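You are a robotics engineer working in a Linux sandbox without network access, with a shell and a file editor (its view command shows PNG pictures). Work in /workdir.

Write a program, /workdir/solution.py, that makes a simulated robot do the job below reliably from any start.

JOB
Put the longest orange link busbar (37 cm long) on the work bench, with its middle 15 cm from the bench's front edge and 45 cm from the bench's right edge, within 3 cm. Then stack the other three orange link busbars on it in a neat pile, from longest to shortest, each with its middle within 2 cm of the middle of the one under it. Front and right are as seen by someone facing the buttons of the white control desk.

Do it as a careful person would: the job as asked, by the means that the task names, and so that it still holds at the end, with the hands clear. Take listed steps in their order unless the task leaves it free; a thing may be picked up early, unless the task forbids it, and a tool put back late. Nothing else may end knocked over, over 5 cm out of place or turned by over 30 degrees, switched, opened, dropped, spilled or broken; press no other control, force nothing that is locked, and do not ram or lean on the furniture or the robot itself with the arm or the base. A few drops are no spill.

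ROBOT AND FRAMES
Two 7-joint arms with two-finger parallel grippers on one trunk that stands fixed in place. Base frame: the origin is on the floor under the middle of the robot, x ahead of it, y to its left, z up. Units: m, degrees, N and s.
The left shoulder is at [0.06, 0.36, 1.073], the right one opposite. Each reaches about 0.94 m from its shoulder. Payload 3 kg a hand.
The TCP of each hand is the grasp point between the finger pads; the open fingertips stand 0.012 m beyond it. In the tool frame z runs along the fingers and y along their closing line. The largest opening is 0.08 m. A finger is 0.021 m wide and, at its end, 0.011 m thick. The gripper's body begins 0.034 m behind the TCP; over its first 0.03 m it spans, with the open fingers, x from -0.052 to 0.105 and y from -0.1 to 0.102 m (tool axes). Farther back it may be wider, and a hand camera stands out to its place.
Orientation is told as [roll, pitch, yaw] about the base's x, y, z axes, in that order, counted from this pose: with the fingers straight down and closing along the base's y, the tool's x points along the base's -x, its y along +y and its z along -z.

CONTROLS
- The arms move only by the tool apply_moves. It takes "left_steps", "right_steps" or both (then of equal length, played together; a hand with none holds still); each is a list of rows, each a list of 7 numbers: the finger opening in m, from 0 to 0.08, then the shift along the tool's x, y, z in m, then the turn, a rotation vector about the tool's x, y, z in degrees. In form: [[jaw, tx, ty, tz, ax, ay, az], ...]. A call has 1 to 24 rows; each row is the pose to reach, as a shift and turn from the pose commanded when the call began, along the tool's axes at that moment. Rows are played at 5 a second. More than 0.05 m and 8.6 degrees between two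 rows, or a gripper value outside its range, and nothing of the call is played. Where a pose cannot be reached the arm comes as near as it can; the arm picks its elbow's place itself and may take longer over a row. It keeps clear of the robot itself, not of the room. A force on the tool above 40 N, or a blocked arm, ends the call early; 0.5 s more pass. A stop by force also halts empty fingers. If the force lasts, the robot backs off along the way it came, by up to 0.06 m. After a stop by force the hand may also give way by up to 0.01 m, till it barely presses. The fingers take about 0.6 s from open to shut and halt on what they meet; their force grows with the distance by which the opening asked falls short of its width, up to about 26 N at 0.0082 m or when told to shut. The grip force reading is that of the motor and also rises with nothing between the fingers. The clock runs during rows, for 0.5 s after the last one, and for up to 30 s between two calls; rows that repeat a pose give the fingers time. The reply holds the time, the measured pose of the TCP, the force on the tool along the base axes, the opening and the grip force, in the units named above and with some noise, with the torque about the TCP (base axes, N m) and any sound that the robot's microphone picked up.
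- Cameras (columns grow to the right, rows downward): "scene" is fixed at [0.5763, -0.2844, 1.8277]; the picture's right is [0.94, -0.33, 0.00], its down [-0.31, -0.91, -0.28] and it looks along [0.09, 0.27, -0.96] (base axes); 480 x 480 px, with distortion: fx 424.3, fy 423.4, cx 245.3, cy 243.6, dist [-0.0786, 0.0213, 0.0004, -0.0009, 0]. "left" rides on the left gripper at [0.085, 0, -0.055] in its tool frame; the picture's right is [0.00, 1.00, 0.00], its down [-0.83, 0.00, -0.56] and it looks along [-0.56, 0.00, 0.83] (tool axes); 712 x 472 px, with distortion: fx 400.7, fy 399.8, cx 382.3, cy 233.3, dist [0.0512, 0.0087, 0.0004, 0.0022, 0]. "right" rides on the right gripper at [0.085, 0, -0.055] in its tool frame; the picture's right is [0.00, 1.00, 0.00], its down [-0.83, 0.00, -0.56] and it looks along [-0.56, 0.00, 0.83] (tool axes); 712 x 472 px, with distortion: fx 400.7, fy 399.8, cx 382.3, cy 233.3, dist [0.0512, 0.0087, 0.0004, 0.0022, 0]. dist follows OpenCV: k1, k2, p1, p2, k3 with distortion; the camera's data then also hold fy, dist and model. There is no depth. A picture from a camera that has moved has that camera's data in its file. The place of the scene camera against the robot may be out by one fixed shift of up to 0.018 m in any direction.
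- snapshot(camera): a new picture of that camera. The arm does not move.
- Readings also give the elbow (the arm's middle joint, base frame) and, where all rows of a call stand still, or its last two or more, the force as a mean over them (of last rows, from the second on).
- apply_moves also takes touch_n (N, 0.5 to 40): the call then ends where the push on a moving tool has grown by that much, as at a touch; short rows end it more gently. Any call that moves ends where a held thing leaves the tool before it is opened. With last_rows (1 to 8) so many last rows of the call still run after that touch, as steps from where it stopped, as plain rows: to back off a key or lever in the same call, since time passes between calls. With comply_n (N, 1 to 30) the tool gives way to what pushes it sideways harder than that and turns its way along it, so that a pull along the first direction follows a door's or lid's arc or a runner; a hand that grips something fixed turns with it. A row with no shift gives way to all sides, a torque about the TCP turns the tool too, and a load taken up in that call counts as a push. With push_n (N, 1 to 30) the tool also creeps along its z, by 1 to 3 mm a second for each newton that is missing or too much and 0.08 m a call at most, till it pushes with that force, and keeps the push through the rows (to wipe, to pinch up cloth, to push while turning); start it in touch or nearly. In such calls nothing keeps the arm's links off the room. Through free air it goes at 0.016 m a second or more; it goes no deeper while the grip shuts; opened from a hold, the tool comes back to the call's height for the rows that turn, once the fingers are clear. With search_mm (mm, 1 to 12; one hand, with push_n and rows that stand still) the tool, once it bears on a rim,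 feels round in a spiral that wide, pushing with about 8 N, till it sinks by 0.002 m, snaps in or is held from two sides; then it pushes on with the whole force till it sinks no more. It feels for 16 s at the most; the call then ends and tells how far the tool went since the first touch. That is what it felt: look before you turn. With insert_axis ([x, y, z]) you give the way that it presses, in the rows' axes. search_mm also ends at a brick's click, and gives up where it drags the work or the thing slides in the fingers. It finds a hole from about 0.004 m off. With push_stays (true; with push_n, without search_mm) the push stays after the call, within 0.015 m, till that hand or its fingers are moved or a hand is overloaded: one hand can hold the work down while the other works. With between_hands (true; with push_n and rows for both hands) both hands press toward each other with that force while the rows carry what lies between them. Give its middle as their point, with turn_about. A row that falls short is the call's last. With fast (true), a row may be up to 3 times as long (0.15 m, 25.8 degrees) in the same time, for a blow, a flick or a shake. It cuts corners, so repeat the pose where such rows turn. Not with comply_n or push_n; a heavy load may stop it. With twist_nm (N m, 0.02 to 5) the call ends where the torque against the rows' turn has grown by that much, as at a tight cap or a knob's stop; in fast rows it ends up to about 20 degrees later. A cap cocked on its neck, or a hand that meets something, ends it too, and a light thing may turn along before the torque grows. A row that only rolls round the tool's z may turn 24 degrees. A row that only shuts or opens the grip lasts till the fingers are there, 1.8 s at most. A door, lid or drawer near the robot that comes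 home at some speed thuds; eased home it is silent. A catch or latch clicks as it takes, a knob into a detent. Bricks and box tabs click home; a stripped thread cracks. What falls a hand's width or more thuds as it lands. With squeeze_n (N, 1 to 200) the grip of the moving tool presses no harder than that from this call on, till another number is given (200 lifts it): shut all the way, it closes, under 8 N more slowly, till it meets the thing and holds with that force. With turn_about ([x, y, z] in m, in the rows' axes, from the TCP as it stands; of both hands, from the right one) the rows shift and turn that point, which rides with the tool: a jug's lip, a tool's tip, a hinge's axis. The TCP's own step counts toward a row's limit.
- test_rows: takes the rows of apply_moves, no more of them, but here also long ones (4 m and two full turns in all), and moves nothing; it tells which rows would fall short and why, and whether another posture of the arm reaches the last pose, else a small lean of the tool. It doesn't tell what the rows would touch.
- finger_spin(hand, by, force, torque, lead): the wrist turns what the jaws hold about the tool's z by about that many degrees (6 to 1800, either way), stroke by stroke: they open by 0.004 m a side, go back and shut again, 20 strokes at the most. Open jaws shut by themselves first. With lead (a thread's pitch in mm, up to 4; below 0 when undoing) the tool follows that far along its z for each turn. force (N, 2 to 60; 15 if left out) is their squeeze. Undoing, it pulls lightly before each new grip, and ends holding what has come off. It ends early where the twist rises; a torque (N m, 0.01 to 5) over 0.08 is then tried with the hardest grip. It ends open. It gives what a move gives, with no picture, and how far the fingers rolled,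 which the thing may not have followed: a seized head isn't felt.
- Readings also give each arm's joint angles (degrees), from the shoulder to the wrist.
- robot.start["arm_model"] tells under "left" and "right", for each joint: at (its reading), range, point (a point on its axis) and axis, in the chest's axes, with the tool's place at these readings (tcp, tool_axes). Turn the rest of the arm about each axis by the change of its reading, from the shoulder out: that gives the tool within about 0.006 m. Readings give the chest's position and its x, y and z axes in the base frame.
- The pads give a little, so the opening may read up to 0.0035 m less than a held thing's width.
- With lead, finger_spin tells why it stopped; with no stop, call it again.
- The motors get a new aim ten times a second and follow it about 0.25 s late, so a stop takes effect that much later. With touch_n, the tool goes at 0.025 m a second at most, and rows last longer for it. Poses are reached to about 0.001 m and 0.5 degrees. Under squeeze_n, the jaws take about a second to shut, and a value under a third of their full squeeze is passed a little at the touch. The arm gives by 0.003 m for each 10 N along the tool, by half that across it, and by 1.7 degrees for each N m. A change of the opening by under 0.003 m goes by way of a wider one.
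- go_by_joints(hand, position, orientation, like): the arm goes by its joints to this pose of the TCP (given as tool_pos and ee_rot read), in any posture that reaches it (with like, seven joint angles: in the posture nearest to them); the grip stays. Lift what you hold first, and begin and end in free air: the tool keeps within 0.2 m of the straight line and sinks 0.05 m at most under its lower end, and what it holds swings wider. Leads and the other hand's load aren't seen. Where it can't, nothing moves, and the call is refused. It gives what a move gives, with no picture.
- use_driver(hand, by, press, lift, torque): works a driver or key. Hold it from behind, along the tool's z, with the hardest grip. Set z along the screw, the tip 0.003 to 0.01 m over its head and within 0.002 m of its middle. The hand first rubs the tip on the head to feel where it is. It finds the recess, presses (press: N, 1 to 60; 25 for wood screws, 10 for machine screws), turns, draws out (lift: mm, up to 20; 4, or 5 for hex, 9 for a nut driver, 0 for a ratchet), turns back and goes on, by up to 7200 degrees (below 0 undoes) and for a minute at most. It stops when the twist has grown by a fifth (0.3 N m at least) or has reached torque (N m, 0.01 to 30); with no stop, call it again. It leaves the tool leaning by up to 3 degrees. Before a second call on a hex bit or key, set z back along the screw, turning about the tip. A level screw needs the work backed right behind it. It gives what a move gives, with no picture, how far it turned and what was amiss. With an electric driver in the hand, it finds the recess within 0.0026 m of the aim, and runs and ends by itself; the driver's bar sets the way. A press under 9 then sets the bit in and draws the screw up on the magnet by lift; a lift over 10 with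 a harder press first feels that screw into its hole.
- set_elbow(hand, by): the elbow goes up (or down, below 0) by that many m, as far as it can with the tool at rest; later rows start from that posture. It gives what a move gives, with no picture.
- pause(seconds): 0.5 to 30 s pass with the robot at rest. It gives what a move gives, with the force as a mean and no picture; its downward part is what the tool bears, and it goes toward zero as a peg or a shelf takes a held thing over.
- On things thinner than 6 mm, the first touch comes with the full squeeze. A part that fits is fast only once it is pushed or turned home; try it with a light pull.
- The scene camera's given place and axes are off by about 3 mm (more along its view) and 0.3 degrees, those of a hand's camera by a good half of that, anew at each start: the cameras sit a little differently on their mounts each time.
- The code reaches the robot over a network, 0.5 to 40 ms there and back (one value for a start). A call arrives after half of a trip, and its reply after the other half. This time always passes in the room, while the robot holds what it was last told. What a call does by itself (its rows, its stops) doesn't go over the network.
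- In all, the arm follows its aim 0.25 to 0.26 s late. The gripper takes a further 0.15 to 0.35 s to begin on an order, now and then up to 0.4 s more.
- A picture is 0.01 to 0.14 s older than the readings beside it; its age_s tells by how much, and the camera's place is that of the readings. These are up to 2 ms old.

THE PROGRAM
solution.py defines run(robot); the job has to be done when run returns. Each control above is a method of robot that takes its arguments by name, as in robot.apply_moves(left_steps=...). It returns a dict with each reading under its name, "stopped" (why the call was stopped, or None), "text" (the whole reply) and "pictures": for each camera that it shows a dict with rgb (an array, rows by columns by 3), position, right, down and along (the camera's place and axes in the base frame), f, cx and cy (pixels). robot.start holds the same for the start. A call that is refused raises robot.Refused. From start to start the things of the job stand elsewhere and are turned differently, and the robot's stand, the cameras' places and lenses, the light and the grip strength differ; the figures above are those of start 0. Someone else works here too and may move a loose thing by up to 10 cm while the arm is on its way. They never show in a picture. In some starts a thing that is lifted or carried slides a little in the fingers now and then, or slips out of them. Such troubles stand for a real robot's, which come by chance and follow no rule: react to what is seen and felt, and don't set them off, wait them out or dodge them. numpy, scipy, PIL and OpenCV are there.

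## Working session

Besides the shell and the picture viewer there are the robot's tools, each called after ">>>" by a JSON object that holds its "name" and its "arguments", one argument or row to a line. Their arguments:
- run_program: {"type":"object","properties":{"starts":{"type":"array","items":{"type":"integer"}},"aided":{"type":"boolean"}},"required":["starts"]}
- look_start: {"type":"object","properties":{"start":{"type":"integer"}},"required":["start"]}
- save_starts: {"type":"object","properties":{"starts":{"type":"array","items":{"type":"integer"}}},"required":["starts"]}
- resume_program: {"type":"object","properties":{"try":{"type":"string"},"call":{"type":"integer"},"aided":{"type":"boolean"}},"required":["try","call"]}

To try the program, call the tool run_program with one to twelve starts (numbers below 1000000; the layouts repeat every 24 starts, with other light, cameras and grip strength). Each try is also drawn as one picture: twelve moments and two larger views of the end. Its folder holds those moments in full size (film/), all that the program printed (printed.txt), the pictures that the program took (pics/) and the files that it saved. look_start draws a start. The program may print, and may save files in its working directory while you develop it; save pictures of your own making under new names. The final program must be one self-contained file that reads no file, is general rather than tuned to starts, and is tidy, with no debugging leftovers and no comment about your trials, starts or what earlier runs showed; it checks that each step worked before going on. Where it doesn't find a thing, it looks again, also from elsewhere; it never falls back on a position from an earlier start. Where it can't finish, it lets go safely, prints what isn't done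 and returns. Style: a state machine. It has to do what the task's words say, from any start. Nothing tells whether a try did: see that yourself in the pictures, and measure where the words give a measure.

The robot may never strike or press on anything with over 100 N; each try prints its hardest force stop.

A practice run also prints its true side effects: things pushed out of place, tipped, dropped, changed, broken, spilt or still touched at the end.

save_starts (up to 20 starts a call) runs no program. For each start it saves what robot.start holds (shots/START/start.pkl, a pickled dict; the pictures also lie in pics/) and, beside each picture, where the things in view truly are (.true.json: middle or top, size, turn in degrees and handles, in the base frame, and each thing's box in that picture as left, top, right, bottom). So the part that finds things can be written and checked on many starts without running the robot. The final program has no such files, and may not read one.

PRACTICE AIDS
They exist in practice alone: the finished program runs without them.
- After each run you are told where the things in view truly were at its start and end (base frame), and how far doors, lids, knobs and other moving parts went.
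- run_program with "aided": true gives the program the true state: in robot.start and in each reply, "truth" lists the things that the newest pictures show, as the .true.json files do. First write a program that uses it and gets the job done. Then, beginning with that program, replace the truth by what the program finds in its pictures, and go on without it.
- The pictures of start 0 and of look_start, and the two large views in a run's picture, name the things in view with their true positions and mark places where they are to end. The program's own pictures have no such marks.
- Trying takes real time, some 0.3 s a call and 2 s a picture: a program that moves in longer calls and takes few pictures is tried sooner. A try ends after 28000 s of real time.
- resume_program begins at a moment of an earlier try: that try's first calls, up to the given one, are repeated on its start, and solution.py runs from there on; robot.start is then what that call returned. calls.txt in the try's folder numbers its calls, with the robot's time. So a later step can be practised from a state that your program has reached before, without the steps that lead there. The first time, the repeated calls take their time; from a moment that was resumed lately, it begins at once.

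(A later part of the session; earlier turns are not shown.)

View /workdir/dev/scenes0.png

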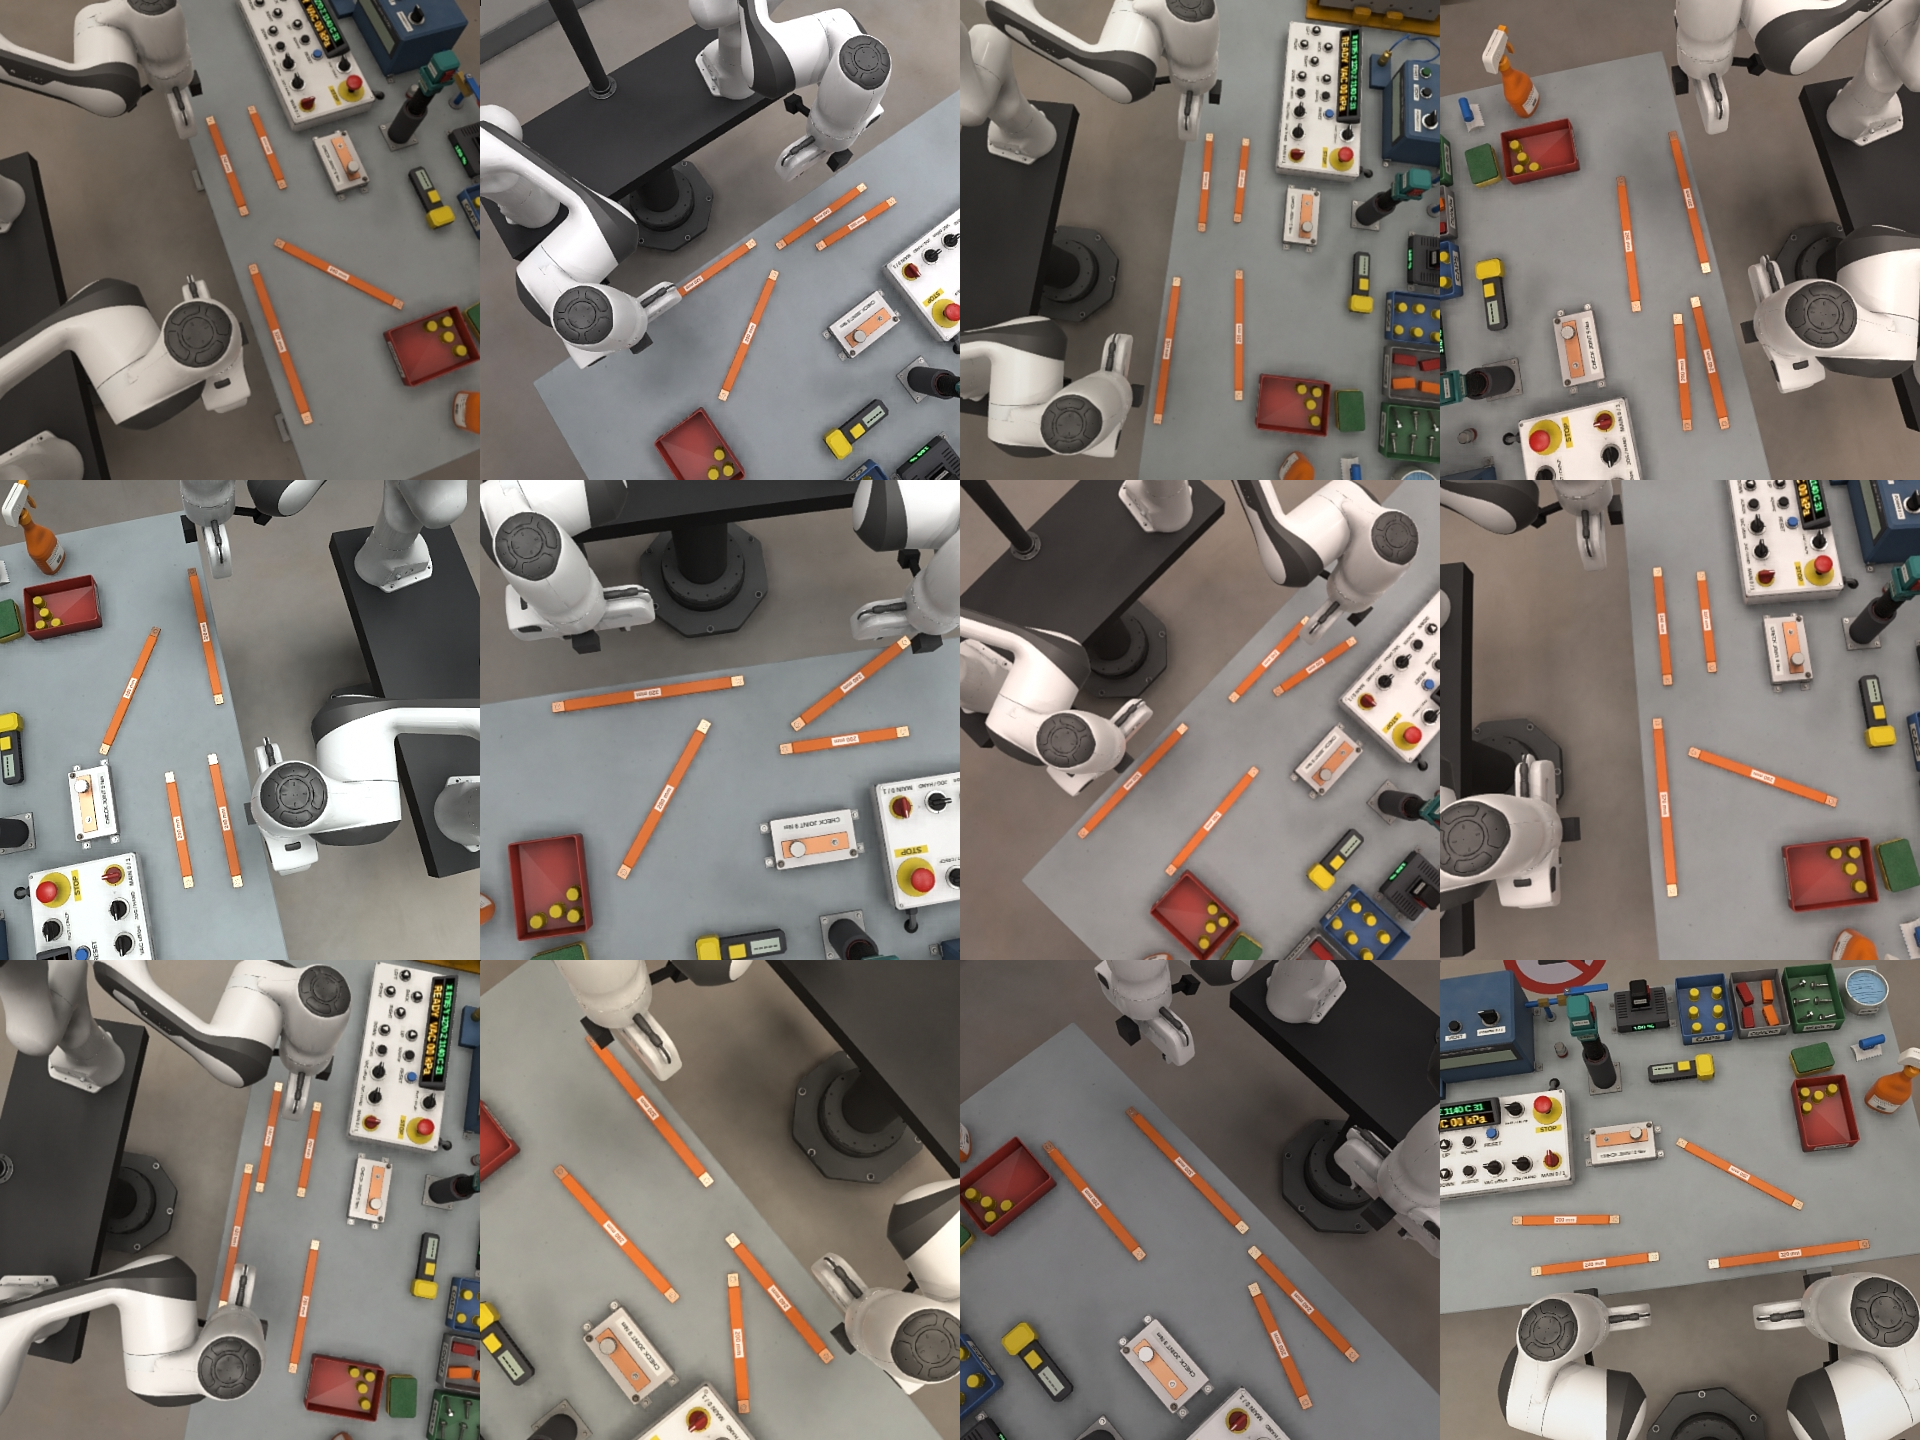

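View /workdir/dev/scenes1.png

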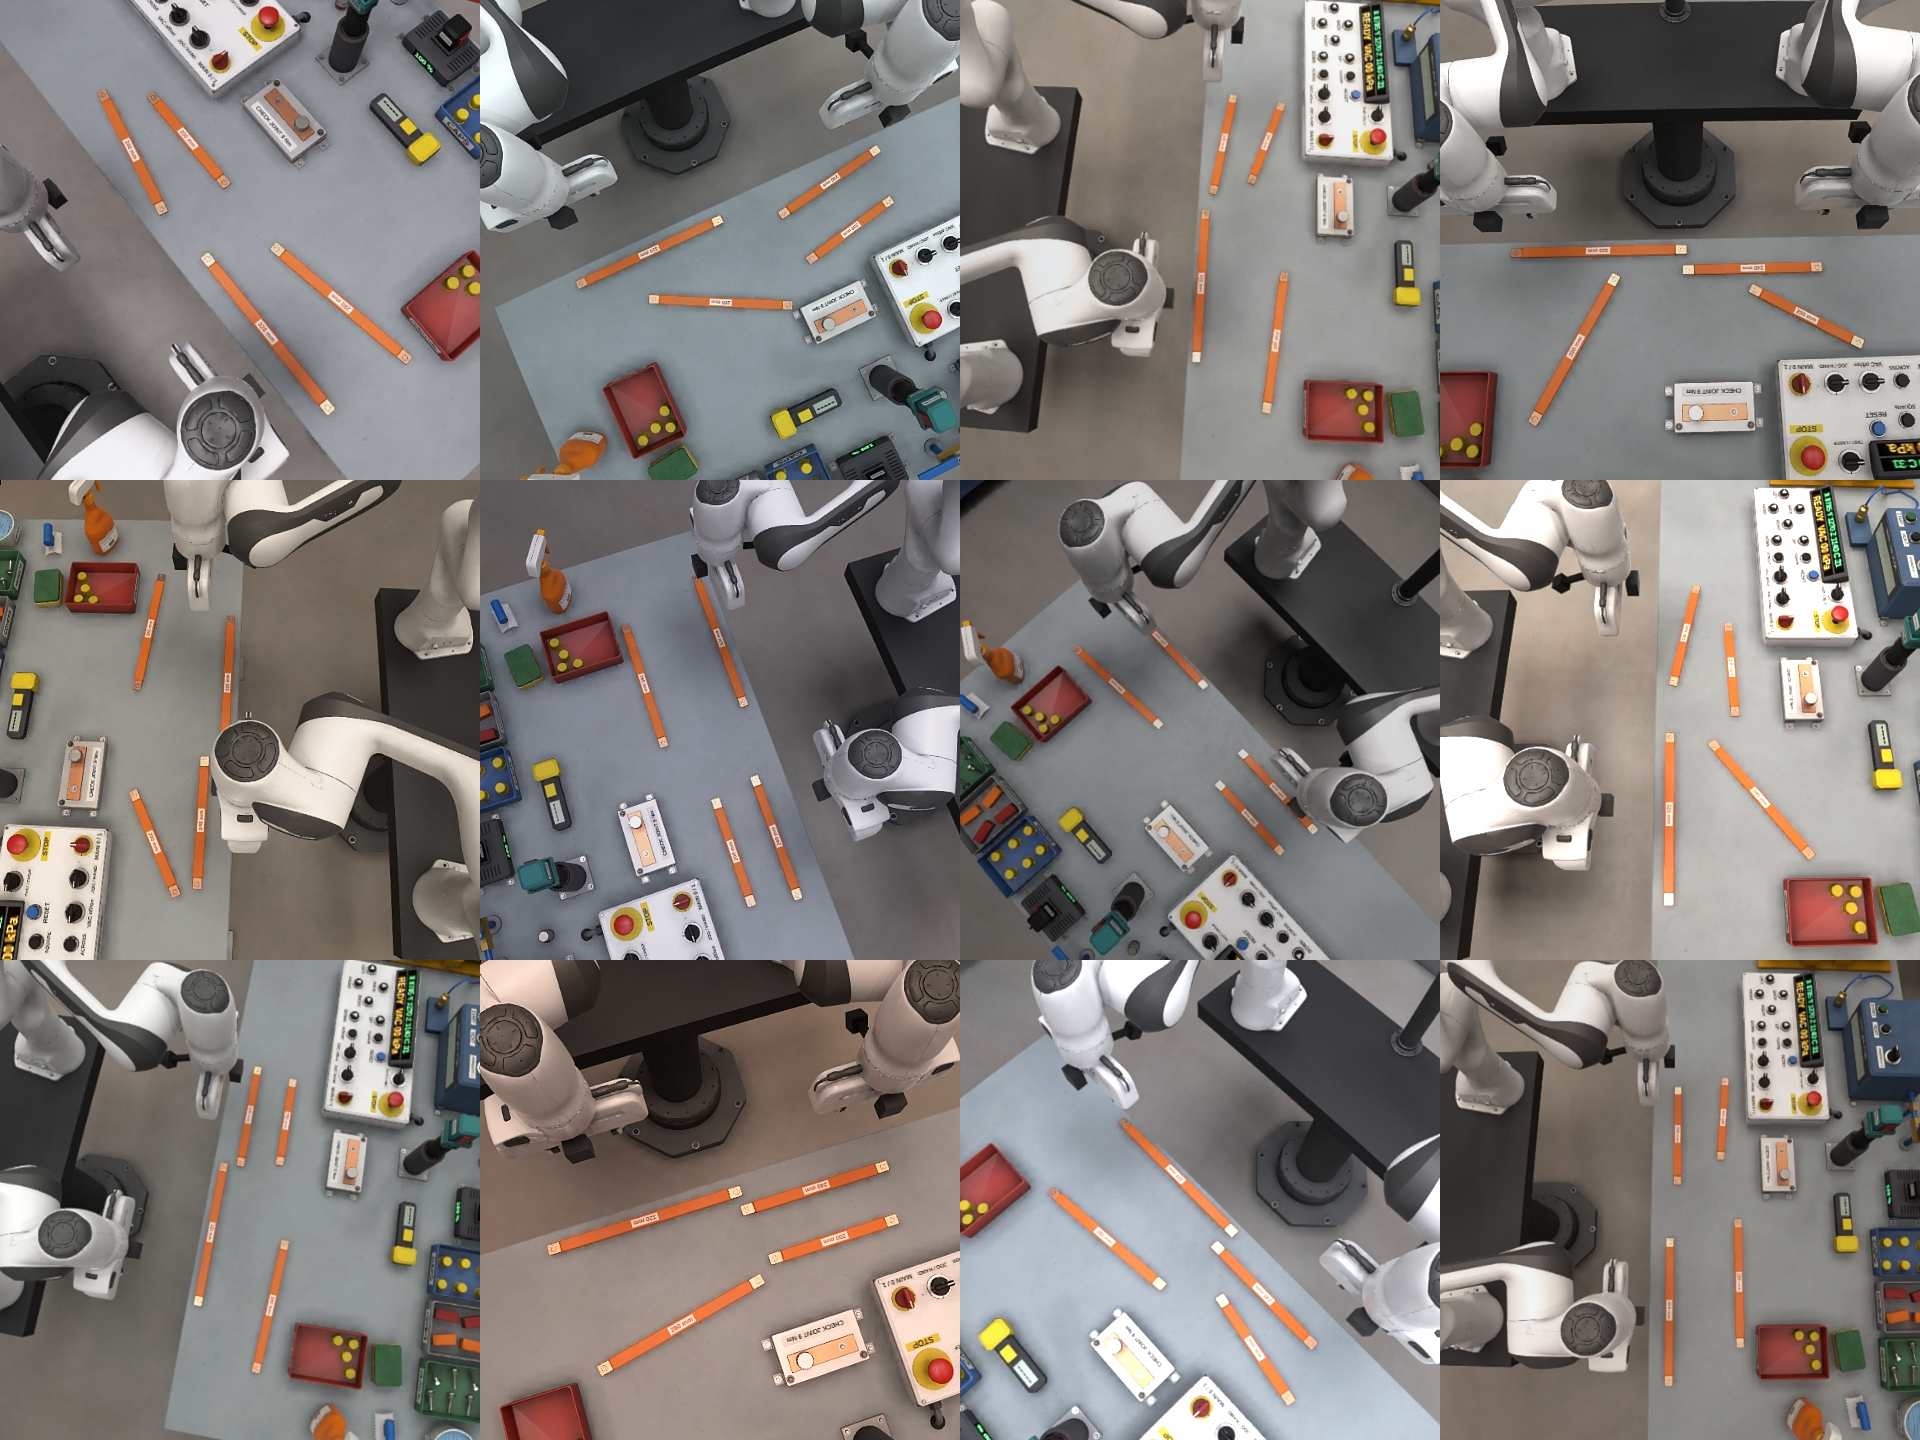

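```bash
cd /workdir; cat > dev/s2.py <<'E'
import pickle,json,numpy as np,cv2
from PIL import Image
seen={}
for i in range(24):
    for c in ['scene','left','right']:
        for t in json.load(open(f'shots/{i}/pics/000_{c}.true.json'))['things']:
            if t['name'] in('used cap bin','degreaser bottle','knurled nut','emergency stop button'):
                seen.setdefault(t['name'],{})[i]=(t.get('centre'),t.get('size'),t.get('yaw'),t.get('foot_top_z'))
for n,d in seen.items():
    print(n)
    for i,v in list(d.items())[:5]: print('  ',i,v)
for i in range(24):
    p=pickle.load(open(f'shots/{i}/start.pkl','rb'))['pictures']
    print(i,[(p[c]['rgb'].shape[:2],p[c]['f'],p[c]['cx'],p[c]['cy'],p[c]['model'],p[c]['dist'][0]) for c in ('scene','right')], np.round(p['right']['along'],2))
ims=[]
for i in (21,23,17):
    p=pickle.load(open(f'shots/{i}/start.pkl','rb'))['pictures']
    ims.append(np.hstack([cv2.resize(p[c]['rgb'],(712,472)) for c in('right','left')]))
Image.fromarray(np.vstack(ims)).save('dev/h.png')
E
python3 dev/s2.py
```

```text
knurled nut
   0 ([0.96, 0.075, 0.901], [0.028, 0.028, 0.023], -90.0, [0.889, 0.912])
   1 ([0.86, 0.125, 0.901], [0.028, 0.028, 0.023], -90.0, [0.889, 0.912])
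   2 ([0.91, 0.125, 0.901], [0.028, 0.028, 0.023], -90.0, [0.889, 0.912])
   3 ([0.91, 0.075, 0.901], [0.028, 0.028, 0.023], -90.0, [0.889, 0.912])
   4 ([0.91, 0.125, 0.901], [0.028, 0.028, 0.023], -90.0, [0.889, 0.912])
used cap bin
   1 ([0.865, -0.32, 0.882], [0.125, 0.17, 0.045], -90.0, [0.86, 0.905])
   4 ([0.915, -0.32, 0.882], [0.125, 0.17, 0.045], -90.0, [0.86, 0.905])
   9 ([0.915, -0.37, 0.882], [0.125, 0.17, 0.045], -90.0, [0.86, 0.905])
   10 ([0.915, -0.37, 0.882], [0.125, 0.17, 0.045], -90.0, [0.86, 0.905])
   15 ([0.915, -0.42, 0.882], [0.125, 0.17, 0.045], -90.0, [0.86, 0.905])
degreaser bottle
   1 ([0.88, -0.48, 0.972], [0.099, 0.052, 0.225], 60.0, [0.86, 1.085])
   17 ([0.93, -0.58, 0.972], [0.099, 0.052, 0.225], 60.0, [0.86, 1.085])
   18 ([0.88, -0.58, 0.972], [0.099, 0.052, 0.225], 60.0, [0.86, 1.085])
   22 ([0.93, -0.53, 0.972], [0.099, 0.052, 0.225], 60.0, [0.86, 1.085])
emergency stop button
   2 ([0.988, 0.321, 0.944], None, None, None)
   5 ([0.988, 0.271, 0.944], None, None, None)
   6 ([0.938, 0.271, 0.944], None, None, None)
   8 ([0.938, 0.271, 0.944], None, None, None)
   15 ([0.988, 0.221, 0.944], None, None, None)
0 [((480, 480), 424.3, 245.3, 243.6, 'radial', np.float64(-0.0786)), ((472, 712), 400.7, 382.3, 233.3, 'radial', np.float64(0.0512))] [ 0.56  0.   -0.83]
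1 [((480, 480), 398.1, 245.3, 243.6, 'radial', np.float64(-0.0786)), ((472, 712), 400.7, 382.3, 233.3, 'radial', np.float64(0.0512))] [ 0.56  0.   -0.83]
2 [((480, 480), 387.9, 245.3, 243.6, 'radial', np.float64(-0.0786)), ((472, 712), 400.7, 382.3, 233.3, 'radial', np.float64(0.0512))] [ 0.56 -0.   -0.83]
3 [((480, 480), 415.3, 245.3, 243.6, 'radial', np.float64(-0.0786)), ((472, 712), 400.7, 382.3, 233.3, 'radial', np.float64(0.0512))] [ 0.56  0.   -0.83]
4 [((480, 480), 433.5, 245.3, 243.6, 'radial', np.float64(-0.0786)), ((472, 712), 400.7, 382.3, 233.3, 'radial', np.float64(0.0512))] [ 0.56 -0.   -0.83]
5 [((480, 480), 524.9, 245.3, 243.6, 'radial', np.float64(-0.0786)), ((472, 712), 400.7, 382.3, 233.3, 'radial', np.float64(0.0512))] [ 0.56  0.   -0.83]
6 [((480, 480), 423.5, 245.3, 243.6, 'radial', np.float64(-0.0786)), ((472, 712), 400.7, 382.3, 233.3, 'radial', np.float64(0.0512))] [ 0.56  0.   -0.83]
7 [((480, 480), 456.0, 245.3, 243.6, 'radial', np.float64(-0.0786)), ((472, 712), 400.7, 382.3, 233.3, 'radial', np.float64(0.0512))] [ 0.56 -0.   -0.83]
8 [((480, 480), 413.9, 245.3, 243.6, 'radial', np.float64(-0.0786)), ((472, 712), 400.7, 382.3, 233.3, 'radial', np.float64(0.0512))] [ 0.56  0.   -0.83]
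9 [((480, 480), 537.9, 245.3, 243.6, 'radial', np.float64(-0.0786)), ((472, 712), 400.7, 382.3, 233.3, 'radial', np.float64(0.0512))] [ 0.56 -0.   -0.83]
10 [((480, 480), 507.9, 245.3, 243.6, 'radial', np.float64(-0.0786)), ((472, 712), 400.7, 382.3, 233.3, 'radial', np.float64(0.0512))] [ 0.56 -0.   -0.83]
11 [((480, 480), 449.4, 245.3, 243.6, 'radial', np.float64(-0.0786)), ((472, 712), 400.7, 382.3, 233.3, 'radial', np.float64(0.0512))] [ 0.56 -0.   -0.83]
12 [((480, 480), 565.4, 245.3, 243.6, 'radial', np.float64(-0.0786)), ((472, 712), 400.7, 382.3, 233.3, 'radial', np.float64(0.0512))] [ 0.56  0.   -0.83]
13 [((480, 480), 426.9, 245.3, 243.6, 'radial', np.float64(-0.0786)), ((472, 712), 400.7, 382.3, 233.3, 'radial', np.float64(0.0512))] [ 0.56  0.   -0.83]
14 [((480, 480), 431.4, 245.3, 243.6, 'radial', np.float64(-0.0786)), ((472, 712), 400.7, 382.3, 233.3, 'radial', np.float64(0.0512))] [ 0.56 -0.   -0.83]
15 [((480, 480), 495.3, 245.3, 243.6, 'radial', np.float64(-0.0786)), ((472, 712), 400.7, 382.3, 233.3, 'radial', np.float64(0.0512))] [ 0.56  0.   -0.83]
16 [((480, 480), 455.3, 245.3, 243.6, 'radial', np.float64(-0.0786)), ((472, 712), 400.7, 382.3, 233.3, 'radial', np.float64(0.0512))] [ 0.56 -0.   -0.83]
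17 [((480, 480), 583.8, 245.3, 243.6, 'radial', np.float64(-0.0786)), ((472, 712), 400.7, 382.3, 233.3, 'radial', np.float64(0.0512))] [ 0.56 -0.   -0.83]
18 [((480, 480), 388.1, 245.3, 243.6, 'radial', np.float64(-0.0786)), ((472, 712), 400.7, 382.3, 233.3, 'radial', np.float64(0.0512))] [ 0.56 -0.   -0.83]
19 [((480, 480), 439.7, 245.3, 243.6, 'radial', np.float64(-0.0786)), ((472, 712), 400.7, 382.3, 233.3, 'radial', np.float64(0.0512))] [ 0.56  0.   -0.83]
20 [((480, 480), 409.6, 245.3, 243.6, 'radial', np.float64(-0.0786)), ((472, 712), 400.7, 382.3, 233.3, 'radial', np.float64(0.0512))] [ 0.56  0.   -0.83]
21 [((480, 480), 536.1, 245.3, 243.6, 'radial', np.float64(-0.0786)), ((472, 712), 400.7, 382.3, 233.3, 'radial', np.float64(0.0512))] [ 0.56  0.   -0.83]
22 [((480, 480), 471.9, 245.3, 243.6, 'radial', np.float64(-0.0786)), ((472, 712), 400.7, 382.3, 233.3, 'radial', np.float64(0.0512))] [ 0.56 -0.   -0.83]
23 [((480, 480), 392.7, 245.3, 243.6, 'radial', np.float64(-0.0786)), ((472, 712), 400.7, 382.3, 233.3, 'radial', np.float64(0.0512))] [ 0.56 -0.   -0.83]
```

View /workdir/dev/h.png

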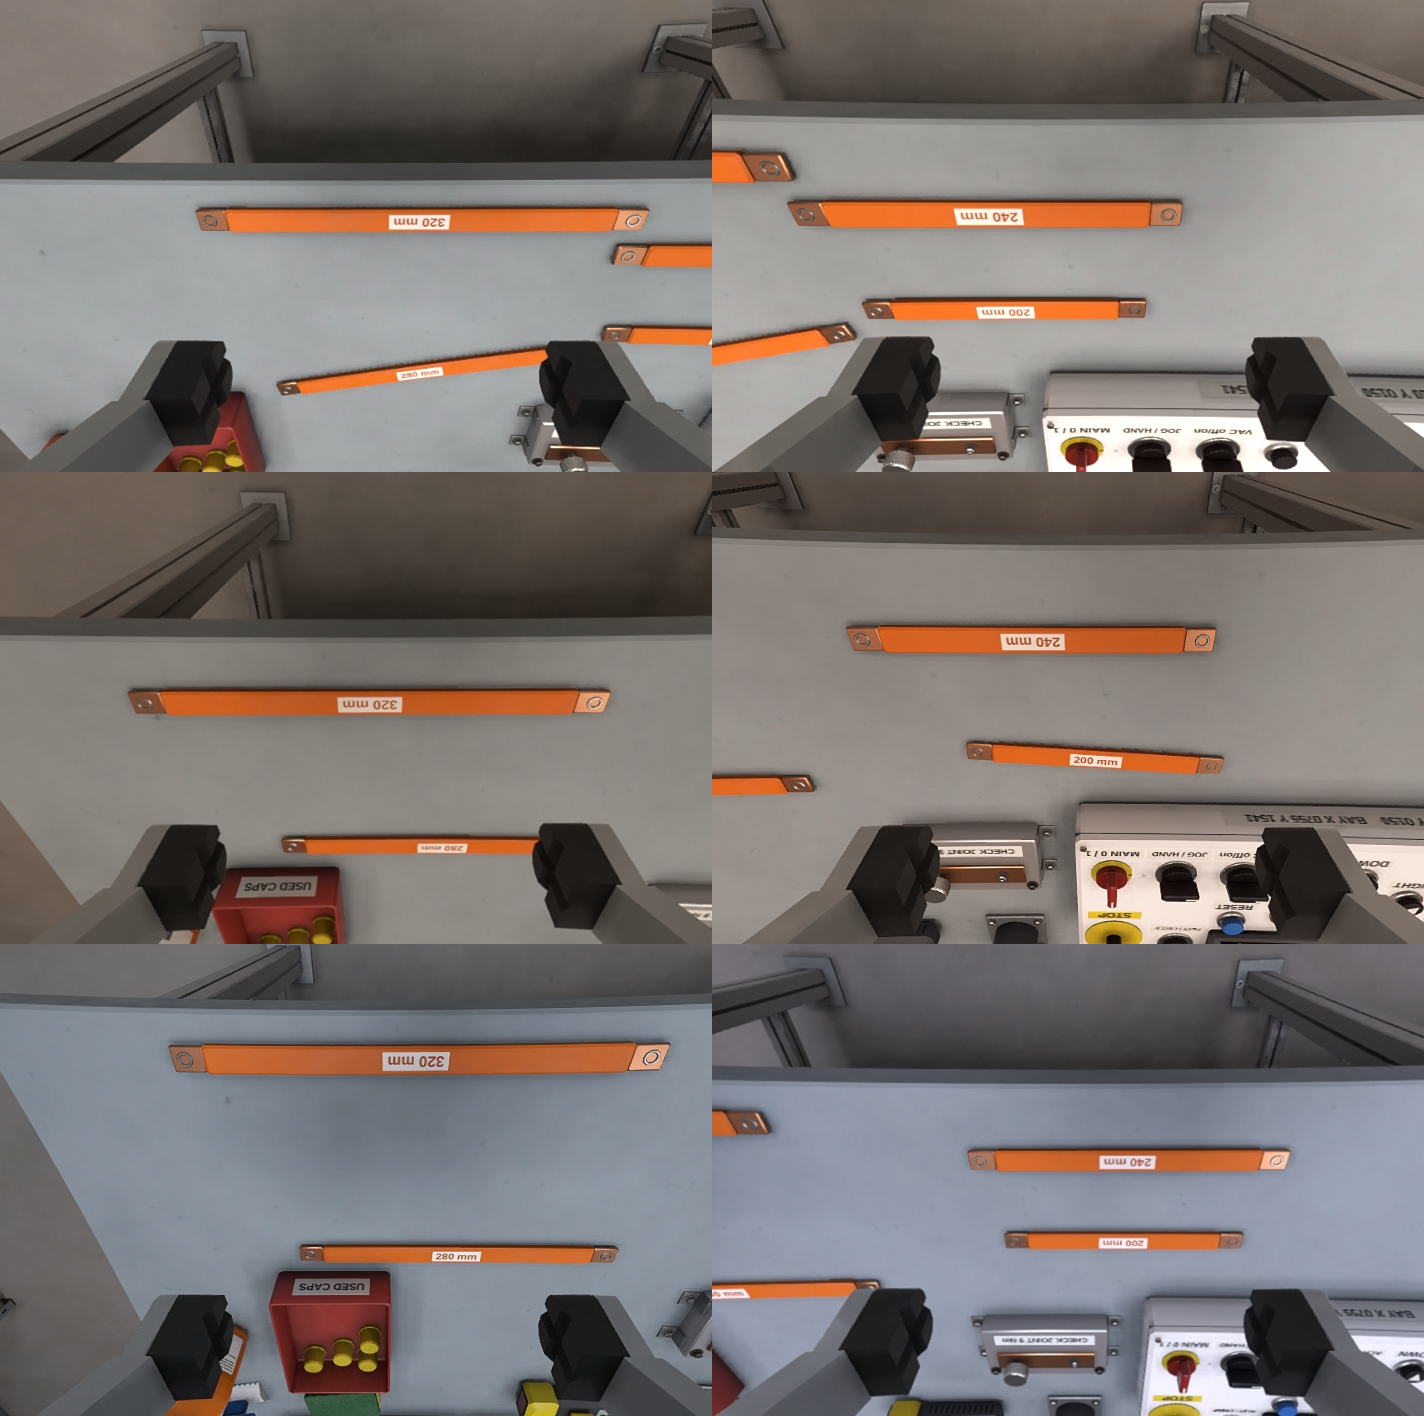

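```bash
cd /workdir; cat > solution.py <<'E'
import numpy as np, time
from scipy.spatial.transform import Rotation as Rot
R0=np.diag([-1.,1,-1])
def ori(yaw,pitch=0,roll=0): return Rot.from_euler('xyz',[roll,pitch,yaw],degrees=True).as_matrix()@R0
def run(robot):
    st={'r':robot.start}; jaw={'left':.08,'right':.08}
    def pose(h):
        r=st['r']; e=r[h+'_ee_rot']; return np.array(r[h+'_tool_pos']),ori(e[2],e[1],e[0])
    def show(tag,r,h):
        print(tag,r['time_s'],r['stopped'],r[h+'_tool_pos'],r[h+'_ee_rot'],r[h+'_ft_force'],r[h+'_moment'],r[h+'_grip_width'],r[h+'_grip_force'],r[h+'_joint angles'],list(r.get('pictures',{})))
    def move(h,p,R,j=None,step=.035,hold=1,tag='',**kw):
        if j is not None: jaw[h]=j
        p0,Q=pose(h); d=Q.T@(np.array(p)-p0); rv=Rot.from_matrix(Q.T@R).as_rotvec(degrees=True)
        n=int(max(1,np.ceil(np.linalg.norm(d)/step),np.ceil(np.linalg.norm(rv)/7)))
        rows=[[jaw[h],*(d*k/n),*(rv*k/n)] for k in range(1,n+1)]
        rows+=[rows[-1]]*hold
        r=robot.apply_moves(**{h+'_steps':[[float(x) for x in w] for w in rows]},**kw); st['r']=r; show(tag,r,h); return r
    bars=sorted([t for t in robot.start['truth'] if t['name']=='link busbar'],key=lambda t:-t['size'][0]) if isinstance(robot.start['truth'],list) else sorted([t for t in robot.start['truth']['things'] if t['name']=='link busbar'],key=lambda t:-t['size'][0])
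    r=move('right',[.5,-.55,1.25],ori(0),tag='s1'); print(r['text']); print(r.keys())
    move('right',[.62,-.25,1.25],ori(0),tag='s2')
    move('left',[.62,.2,1.25],ori(0),tag='s3')
    r=robot.snapshot(camera='scene'); print(r.keys(), r['text'])
    move('left',[.74,.33,1.15],ori(-90),tag='s4')
    b=bars[3]['centre']
    move('left',[b[0],b[1],1.03],ori(-90),tag='s5')
    move('left',[.45,.4,1.15],ori(0),tag='park')
    b=bars[0]['centre']
    move('right',[b[0],b[1]-.12,1.1],ori(90),tag='h1')
    move('right',[b[0],b[1],.98],ori(90),j=.05,tag='h2')
    move('right',[b[0],b[1],.91],ori(90),tag='h3')
    move('right',[b[0],b[1],.882],ori(90),step=.01,tag='h4')
    r=move('right',[b[0],b[1],.865],ori(90),step=.001,tag='touch',touch_n=3); print(r['text'])
    r=robot.pause(seconds=1); st['r']=r; show('pause',r,'right')
    move('right',[b[0],b[1],.8735],ori(90),tag='up')
    r=move('right',[b[0],b[1],.8735],ori(90),j=0,hold=5,tag='close'); print(r['text'])
    move('right',[b[0],b[1],.90],ori(90),step=.008,hold=3,tag='lift')
    r=robot.pause(seconds=2); st['r']=r; show('pause',r,'right'); print(r['text'])
    move('right',[.705,-.21,.90],ori(90),step=.02,hold=3,tag='carry')
    r=robot.snapshot(camera='scene')
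    move('right',[.705,-.21,.88],ori(90),step=.01,tag='low')
    r=move('right',[.705,-.21,.865],ori(90),step=.001,tag='touch',touch_n=4); print(r['text'])
    p,_=pose('right')
    move('right',p,ori(90),j=.036,hold=4,tag='open')
    move('right',[.705,-.21,.98],ori(90),tag='up')
    move('right',[.705,-.21,1.1],ori(90),j=.08,tag='up')
    p,Q=pose('right')
    for tgt in ([.84,-.16,.874],[.86,-.16,.874],[.88,-.16,.874],[.7,.1,.874],[.7,.15,.874]):
        d=Q.T@(np.array(tgt)-p)
        t=robot.test_rows(right_steps=[[.08,*map(float,d),0,0,0]]); print(tgt,t)
E
echo ok
```

```text
ok
```

>>> {"name": "run_program", "arguments": {
  "starts": [23],
  "aided": true
}}

```text
start 23: the program ran to its end; ended at 47 s after 29 calls; force stops 0; side effects: none; picture: runs/003_start23/film.png
truly, at the start (base frame, m): link busbar middle [0.612, -0.321, 0.864], turned -90.0 degrees; bench front strip top [0.695, 0.54, 0.86], turned -90.0 degrees; link busbar middle [0.79, -0.25, 0.864], turned -90.0 degrees; link busbar middle [0.63, 0.15, 0.864], turned -90.0 degrees; link busbar middle [0.756, 0.2, 0.864], turned 86.0 degrees; main switch middle [0.865, 0.216, 0.927], turned to 90.0 degrees (shut 0.0, open 90.0); mode switch middle [0.865, 0.281, 0.927], turned to 0.0 degrees (shut 0.0, open 90.0); vacuum switch middle [0.865, 0.346, 0.927], turned to 0.0 degrees (shut 0.0, open 90.0); swing across button middle [0.865, 0.405, 0.923], slid to -0.0 (shut 0.0, open 0.004); knurled nut middle [0.91, 0.025, 0.901], turned -90.0 degrees; lower button middle [0.865, 0.46, 0.923], slid to -0.0 (shut 0.0, open 0.004); reset button middle [0.947, 0.35, 0.923], slid to -0.0 (shut 0.0, open 0.004); emergency stop button middle [0.988, 0.221, 0.944],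 slid to 0.0 (shut 0.0, open 0.008)
truly, at the end (base frame, m): link busbar middle [0.705, -0.21, 0.864], turned -90.0 degrees; bench front strip top [0.695, 0.54, 0.86], turned -90.0 degrees; link busbar middle [0.79, -0.25, 0.864], turned -90.0 degrees; link busbar middle [0.63, 0.15, 0.864], turned -90.0 degrees; link busbar middle [0.756, 0.2, 0.864], turned 86.0 degrees; used port cap middle [0.935, -0.382, 0.875], turned -90.0 degrees; knurled nut middle [0.91, 0.025, 0.901], turned -90.0 degrees; used cap bin middle [0.915, -0.42, 0.882], turned -90.0 degrees; used port cap middle [0.973, -0.385, 0.875], turned -90.0 degrees; used port cap middle [0.961, -0.416, 0.875], turned -90.0 degrees; used port cap middle [0.975, -0.453, 0.875], turned -90.0 degrees; scanner button middle [1.07, -0.105, 0.897], slid to -0.0 (shut 0.0, open 0.003); label scanner middle [1.07, -0.096, 0.879], turned -90.0 degrees
truly, parts that move: main switch turns from 0 (shut) to 90 (open) degrees: 90 at the start, 90 to 90 on the way, 90 at the end; mode switch turns from 0 (shut) to 90 (open) degrees: 0 at the start, 0 to 0 on the way, 0 at the end; vacuum switch turns from 0 (shut) to 90 (open) degrees: 0 at the start, 0 to 0 on the way, 0 at the end; swing across button slides from 0 (shut) to 4 (open) mm: -0 at the start, -0 to -0 on the way, -0 at the end; lower button slides from 0 (shut) to 4 (open) mm: -0 at the start, -0 to -0 on the way, -0 at the end; reset button slides from 0 (shut) to 4 (open) mm: -0 at the start, -0 to -0 on the way, -0 at the end; emergency stop button slides from 0 (shut) to 8 (open) mm: 0 at the start, 0 to 0 on the way, 0 at the end; swing square button slides from 0 (shut) to 4 (open) mm: -0 at the start, -0 to -0 on the way, -0 at the end
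, 'size': [0.158, 0.056, 0.038], 'yaw': -90.0, 'tilt': 0, 'foot_top_z': [0.86, 0.898]}], 'pictures': {}}
[0.7, 0.15, 0.874] {'stopped': None, 'text': 'right hand would fall short: row 1 (row 1: the arm is stretched; short by 0.021 m and 0.0 degrees; no clear posture reaches the last pose from here; it does with the tool turned by [0.0, -30.0, 0.0] degrees about the base axes)', 'right hand would fall short': 'row 1 (row 1: the arm is stretched; short by 0.021 m and 0.0 degrees; no clear posture reaches the last pose from here; it does with the tool turned by [0.0, -30.0, 0.0] degrees about the base axes)', 'truth': [{'name': 'link busbar', 'centre': [0.705, -0.21, 0.864], 'size': [0.368, 0.022, 0.008], 'yaw': -90.0, 'tilt': 0, 'foot_top_z': [0.86, 0.868]}, {'name': 'bench front strip', 'top': [0.695, 0.54, 0.86], 'size': [2.3, 0.24], 'yaw': -90.0}, {'name': 'link busbar', 'centre': [0.79, -0.25, 0.864], 'size': [0.328, 0.022, 0.008], 'yaw': -90.0, 'tilt': 0, 'foot_top_z': [0.86, 0.868]}, {'name': 'link busbar', 'centre': [0.63, 0.15, 0.864], 'size': [0.288, 0.022, 0.008], 'yaw': -90.0, 'tilt': 0, 'foot_top_z': [0.86, 0.868]}, {'name': 'link busbar', 'centre': [0.756, 0.2, 0.864], 'size': [0.248, 0.022, 0.008], 'yaw': 86.0, 'tilt': 0, 'foot_top_z': [0.86, 0.868]}, {'name': 'used port cap', 'centre': [0.935, -0.382, 0.875], 'size': [0.026, 0.026, 0.023], 'yaw': -90.0, 'tilt': 0, 'foot_top_z': [0.864, 0.887]}, {'name': 'knurled nut', 'centre': [0.91, 0.025, 0.901], 'size': [0.028, 0.028, 0.023], 'yaw': -90.0, 'tilt': 0, 'foot_top_z': [0.889, 0.912]}, {'name': 'used cap bin', 'centre': [0.915, -0.42, 0.882], 'size': [0.125, 0.17, 0.045], 'yaw': -90.0, 'tilt': 0, 'foot_top_z': [0.86, 0.905]}, {'name': 'used port cap', 'centre': [0.973, -0.385, 0.875], 'size': [0.026, 0.026, 0.023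], 'yaw': -90.0, 'tilt': 0, 'foot_top_z': [0.864, 0.887]}, {'name': 'used port cap', 'centre': [0.961, -0.416, 0.875], 'size': [0.026, 0.026, 0.023], 'yaw': -90.0, 'tilt': 0, 'foot_top_z': [0.864, 0.887]}, {'name': 'used port cap', 'centre': [0.975, -0.453, 0.875], 'size': [0.026, 0.026, 0.023], 'yaw': -90.0, 'tilt': 0, 'foot_top_z': [0.864, 0.887]}, {'name': 'scanner button', 'centre': [1.07, -0.105, 0.897], 'handles': [[1.07, -0.105, 0.9]], 'moves': 'slides', 'axis': [0.0, 0.0, -1.0], 'now': -0.0, 'shut_open': [0.0, 0.003]}, {'name': 'label scanner', 'centre': [1.07, -0.096, 0.879], 'size': [0.158, 0.056, 0.038], 'yaw': -90.0, 'tilt': 0, 'foot_top_z': [0.86, 0.898]}], 'pictures': {}}
```

```bash
cd /workdir/runs/003_start23; ls . pics film | tr '\n' ' '; cut -c1-260 printed.txt | grep -v -E "^(left_|chest)" | head -120; head -8 calls.txt | cut -c1-200
```

```text
.: calls.txt film film.png pics printed.txt solution.py  film: 00_0s.png 01_5s.png 02_7s.png 03_12s.png 04_19s.png 05_26s.png 06_26s.png 07_32s.png 08_38s.png 09_38s.png 10_43s.png 11_47s.png  pics: 000_left.json 000_left.png 000_right.json 000_right.png 000_scene.json 000_scene.png 005_scene.json 005_scene.png 025_scene.json 025_scene.png s1 2.5 None [0.5007, -0.55, 1.2498] [0.0, 0.0, 0.0] [-0.4, 0.5, -0.4] [-0.03, 0.03, 0.0] 0.08 0.0 [-8.3, -14.5, -12.9, 107.7, -3.2, 86.4, -20.6] []
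time_s: 2.5
right_tool_pos: [0.5007, -0.55, 1.2498]
right_ee_rot: [0.0, 0.0, 0.0]
right_ft_force: [-0.4, 0.5, -0.4]
right_moment: [-0.03, 0.03, 0.0]
right_grip_width: 0.08
right_grip_force: 0.0
right_joint angles: [-8.3, -14.5, -12.9, 107.7, -3.2, 86.4, -20.6]
right_elbow: [0.0574, -0.3798, 1.4008]
right joints allow a turn about the tool's z of: [140.0, -190.0]
dict_keys(['stopped', 'text', 'time_s', 'left_tool_pos', 'left_ee_rot', 'left_ft_force', 'left_moment', 'left_grip_width', 'left_grip_force', 'left_joint angles', 'left_elbow', 'right_tool_pos', 'right_ee_rot', 'right_ft_force', 'right_moment', 'right_grip_wid
s2 5.4 None [0.6191, -0.2504, 1.2503] [0.0, 0.0, 0.0] [0.0, 0.6, 0.1] [-0.01, 0.02, -0.02] 0.08 0.1 [5.4, 2.4, 5.8, 89.2, -0.3, 88.4, 11.3] []
s3 7.1 None [0.6197, 0.1994, 1.2498] [0.0, 0.0, 0.0] [-0.2, -0.3, -0.4] [0.0, -0.02, -0.03] 0.0803 0.1 [11.9, 4.9, 4.4, 86.1, -0.4, 89.0, 16.3] []
dict_keys(['stopped', 'text', 'taken', 'truth', 'pictures']) taken
s4 10.5 None [0.7409, 0.3303, 1.1498] [0.1, -0.1, -90.1] [0.1, -0.4, -0.2] [0.01, 0.0, 0.0] 0.0803 0.0 [-1.9, 23.5, 5.8, 74.8, -2.2, 81.7, -86.4] []
s5 12.4 None [0.7557, 0.2002, 1.0302] [0.0, 0.0, -90.0] [-0.4, 0.1, -0.1] [0.01, -0.03, 0.0] 0.0803 0.1 [6.7, 32.3, 8.4, 78.8, -4.8, 69.3, -74.5] []
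park 15.7 None [0.4501, 0.3995, 1.1508] [0.0, 0.0, 0.1] [0.1, 0.3, -0.1] [-0.01, -0.03, 0.03] 0.0803 0.0 [-5.4, -30.1, -0.3, 136.6, -0.2, 73.5, -5.5] []
h1 19.1 None [0.6125, -0.4412, 1.0999] [-0.1, 0.0, 90.1] [0.3, 0.2, -0.1] [0.0, 0.0, -0.04] 0.08 0.0 [-4.2, 0.6, -4.2, 113.5, 0.1, 65.8, -98.5] []
h2 20.8 None [0.6112, -0.3198, 0.9803] [0.1, 0.1, 90.0] [-0.1, 0.8, 0.0] [-0.02, -0.02, 0.0] 0.0498 0.1 [2.4, 7.1, 1.8, 123.8, -0.4, 49.2, -85.5] []
h3 22.1 None [0.6134, -0.3216, 0.9098] [0.1, 0.1, 90.0] [-0.3, 0.4, -0.3] [0.01, 0.03, -0.05] 0.0498 0.0 [2.2, 14.3, 1.8, 126.0, -0.8, 39.9, -85.5] []
h4 23.4 None [0.6113, -0.3205, 0.8823] [0.0, 0.1, 90.0] [-0.6, -0.4, -0.3] [0.0, 0.0, 0.01] 0.0498 0.1 [2.3, 17.1, 1.8, 126.7, -1.0, 36.2, -85.2] []
touch 26.4 stopped in row 12 (right hand): the force on the tool changed by as much as was asked; the commanded pose now lies on the row's line, as far along as the tool got [0.6115, -0.3214, 0.872] [0.0, 0.1, 90.0] [-0.3, -0.1, 0.3] [0.0, -0.03, 0.01] 0.0498 
time_s: 26.4
right_tool_pos: [0.6115, -0.3214, 0.872]
right_ee_rot: [0.0, 0.1, 90.0]
right_ft_force: [-0.3, -0.1, 0.3]
right_moment: [0.0, -0.03, 0.01]
right_grip_width: 0.0498
right_grip_force: 0.1
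right_joint angles: [2.2, 18.4, 1.8, 126.8, -1.1, 34.9, -85.2]
right_elbow: [0.2356, -0.3514, 1.3455]
right joints allow a turn about the tool's z of: [240.0, -160.0]
stopped in row 12 (right hand): the force on the tool changed by as much as was asked; the commanded pose now lies on the row's line, as far along as the tool got
pause 27.9 None [0.6116, -0.3216, 0.8721] [0.0, -0.4, 90.0] [-1.3, 0.0, 0.9] [0.0, -0.02, 0.02] 0.0498 0.1 [1.8, 18.4, 2.1, 126.8, -0.4, 34.9, -85.9] []
up 28.8 None [0.6124, -0.3206, 0.8734] [0.0, 0.1, 90.0] [0.3, -0.8, -0.3] [-0.03, 0.03, 0.0] 0.0498 0.1 [2.2, 18.3, 1.8, 126.6, -1.1, 35.2, -85.1] []
close 30.6 None [0.6117, -0.3207, 0.8734] [0.1, 0.1, 90.0] [-0.8, 0.1, 0.6] [0.1, 0.03, 0.03] 0.0213 32.5 [2.2, 18.2, 1.9, 126.7, -1.1, 35.2, -85.1] []
time_s: 30.6
right_tool_pos: [0.6117, -0.3207, 0.8734]
right_ee_rot: [0.1, 0.1, 90.0]
right_ft_force: [-0.8, 0.1, 0.6]
right_mean force: [-0.63, -0.02, 0.09]
right_moment: [0.1, 0.03, 0.03]
right_grip_width: 0.0213
right_grip_force: 32.5
right_joint angles: [2.2, 18.2, 1.9, 126.7, -1.1, 35.2, -85.1]
right_elbow: [0.2365, -0.3535, 1.3475]
right joints allow a turn about the tool's z of: [240.0, -160.0]
lift 32.5 None [0.6122, -0.3212, 0.9003] [0.1, 0.1, 90.0] [0.1, -0.8, -2.3] [-0.04, 0.01, 0.0] 0.0213 32.5 [2.0, 15.1, 2.0, 126.4, -1.0, 38.6, -85.3] []
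pause 35.0 None [0.6122, -0.3212, 0.9003] [0.1, 0.1, 90.0] [0.3, 0.3, -2.5] [-0.02, -0.01, -0.02] 0.0213 31.7 [2.0, 15.1, 2.0, 126.4, -1.0, 38.6, -85.3] []
time_s: 35.0
right_tool_pos: [0.6122, -0.3212, 0.9003]
right_ee_rot: [0.1, 0.1, 90.0]
right_ft_force: [0.3, 0.3, -2.5]
right_mean force: [0.18, -0.04, -2.22]
right_moment: [-0.02, -0.01, -0.02]
right_grip_width: 0.0213
right_grip_force: 31.7
right_joint angles: [2.0, 15.1, 2.0, 126.4, -1.0, 38.6, -85.3]
right_elbow: [0.219, -0.3503, 1.3569]
carry 37.7 None [0.7055, -0.2105, 0.9001] [-0.4, 0.0, 89.9] [0.1, -0.1, -2.0] [0.01, 0.0, 0.04] 0.0213 32.1 [9.1, 30.8, 4.4, 101.2, -3.1, 47.7, -74.9] []
low 39.1 None [0.7046, -0.2104, 0.881] [0.1, 0.0, 89.9] [-0.7, -0.2, -2.5] [-0.01, -0.01, 0.01] 0.0213 32.2 [9.1, 32.7, 4.4, 101.2, -3.2, 46.3, -74.8] []
touch 41.9 stopped in row 11 (right hand): the force on the tool changed by as much as was asked; the commanded pose now lies on the row's line, as far along as the tool got [0.7048, -0.2094, 0.8735] [0.1, 0.0, 89.9] [0.7, -0.2, -3.0] [0.01, 0.0, 0.01] 0.0213 
time_s: 41.9
right_tool_pos: [0.7048, -0.2094, 0.8735]
right_ee_rot: [0.1, 0.0, 89.9]
right_ft_force: [0.7, -0.2, -3.0]
right_moment: [0.01, 0.0, 0.01]
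right_grip_width: 0.0213
right_grip_force: 31.9
right_joint angles: [9.2, 33.5, 4.4, 101.0, -3.4, 45.7, -74.6]
right_elbow: [0.2996, -0.3158, 1.291]
right joints allow a turn about the tool's z of: [220.0, -160.0]
stopped in row 11 (right hand): the force on the tool changed by as much as was asked; the commanded pose now lies on the row's line, as far along as the tool got
open 43.4 None [0.7048, -0.2094, 0.8735] [0.1, 0.0, 89.9] [0.6, -0.6, -0.5] [-0.03, 0.02, -0.03] 0.0355 0.1 [9.2, 33.6, 4.4, 101.0, -3.4, 45.7, -74.6] []
up 44.9 None [0.7045, -0.2109, 0.9799] [-0.1, 0.0, 90.4] [0.6, -0.6, 0.5] [0.01, 0.0, 0.01] 0.0355 0.0 [8.2, 24.6, 5.5, 98.4, -2.7, 57.0, -75.7] []
up 46.9 None [0.7046, -0.21, 1.0993] [-0.1, 0.0, 90.0] [-0.8, -0.9, -0.3] [0.01, 0.04, 0.03] 0.0797 0.0 [8.0, 19.4, 6.1, 88.3, -2.1, 72.2, -75.6] []
[0.84, -0.16, 0.874] {'stopped': None, 'text': 'every row is in reach', 'every row is in reach': '', 'truth': [{'name': 'link busbar', 'centre': [0.705, -0.21, 0.864], 'size': [0.368, 0.022, 0.008], 'yaw': -90.0, 'tilt': 0, 'foot_top_z': [0.86, 0.868]}, {'name
[0.86, -0.16, 0.874] {'stopped': None, 'text': 'right hand would fall short: row 1 (row 1: the arm is stretched; short by 0.03 m and 0.0 degrees; no clear posture reaches the last pose from here; it does with the tool turned by [0.0, -30.0, 0.0] degrees about 
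[0.88, -0.16, 0.874] {'stopped': None, 'text': 'right hand would fall short: row 1 (row 1: the arm is stretched; short by 0.061 m and 0.0 degrees; no clear posture reaches the last pose from here)', 'right hand would fall short': 'row 1 (row 1: the arm is stre
[0.7, 0.1, 0.874] {'stopped': None, 'text': 'every row is in reach', 'every row is in reach': '', 'truth': [{'name': 'link busbar', 'centre': [0.705, -0.21, 0.864], 'size': [0.368, 0.022, 0.008], 'yaw': -90.0, 'tilt': 0, 'foot_top_z': [0.86, 0.868]}, {'name': 
[0.7, 0.15, 0.874] {'stopped': None, 'text': 'right hand would fall short: row 1 (row 1: the arm is stretched; short by 0.021 m and 0.0 degrees; no clear posture reaches the last pose from here; it does with the tool turned by [0.0, -30.0, 0.0] degrees about t
1 2.5 s apply_moves
2 5.4 s apply_moves
3 7.1 s apply_moves
4 7.2 s snapshot
5 10.5 s apply_moves
6 12.4 s apply_moves
7 15.7 s apply_moves
8 19.1 s apply_moves
```

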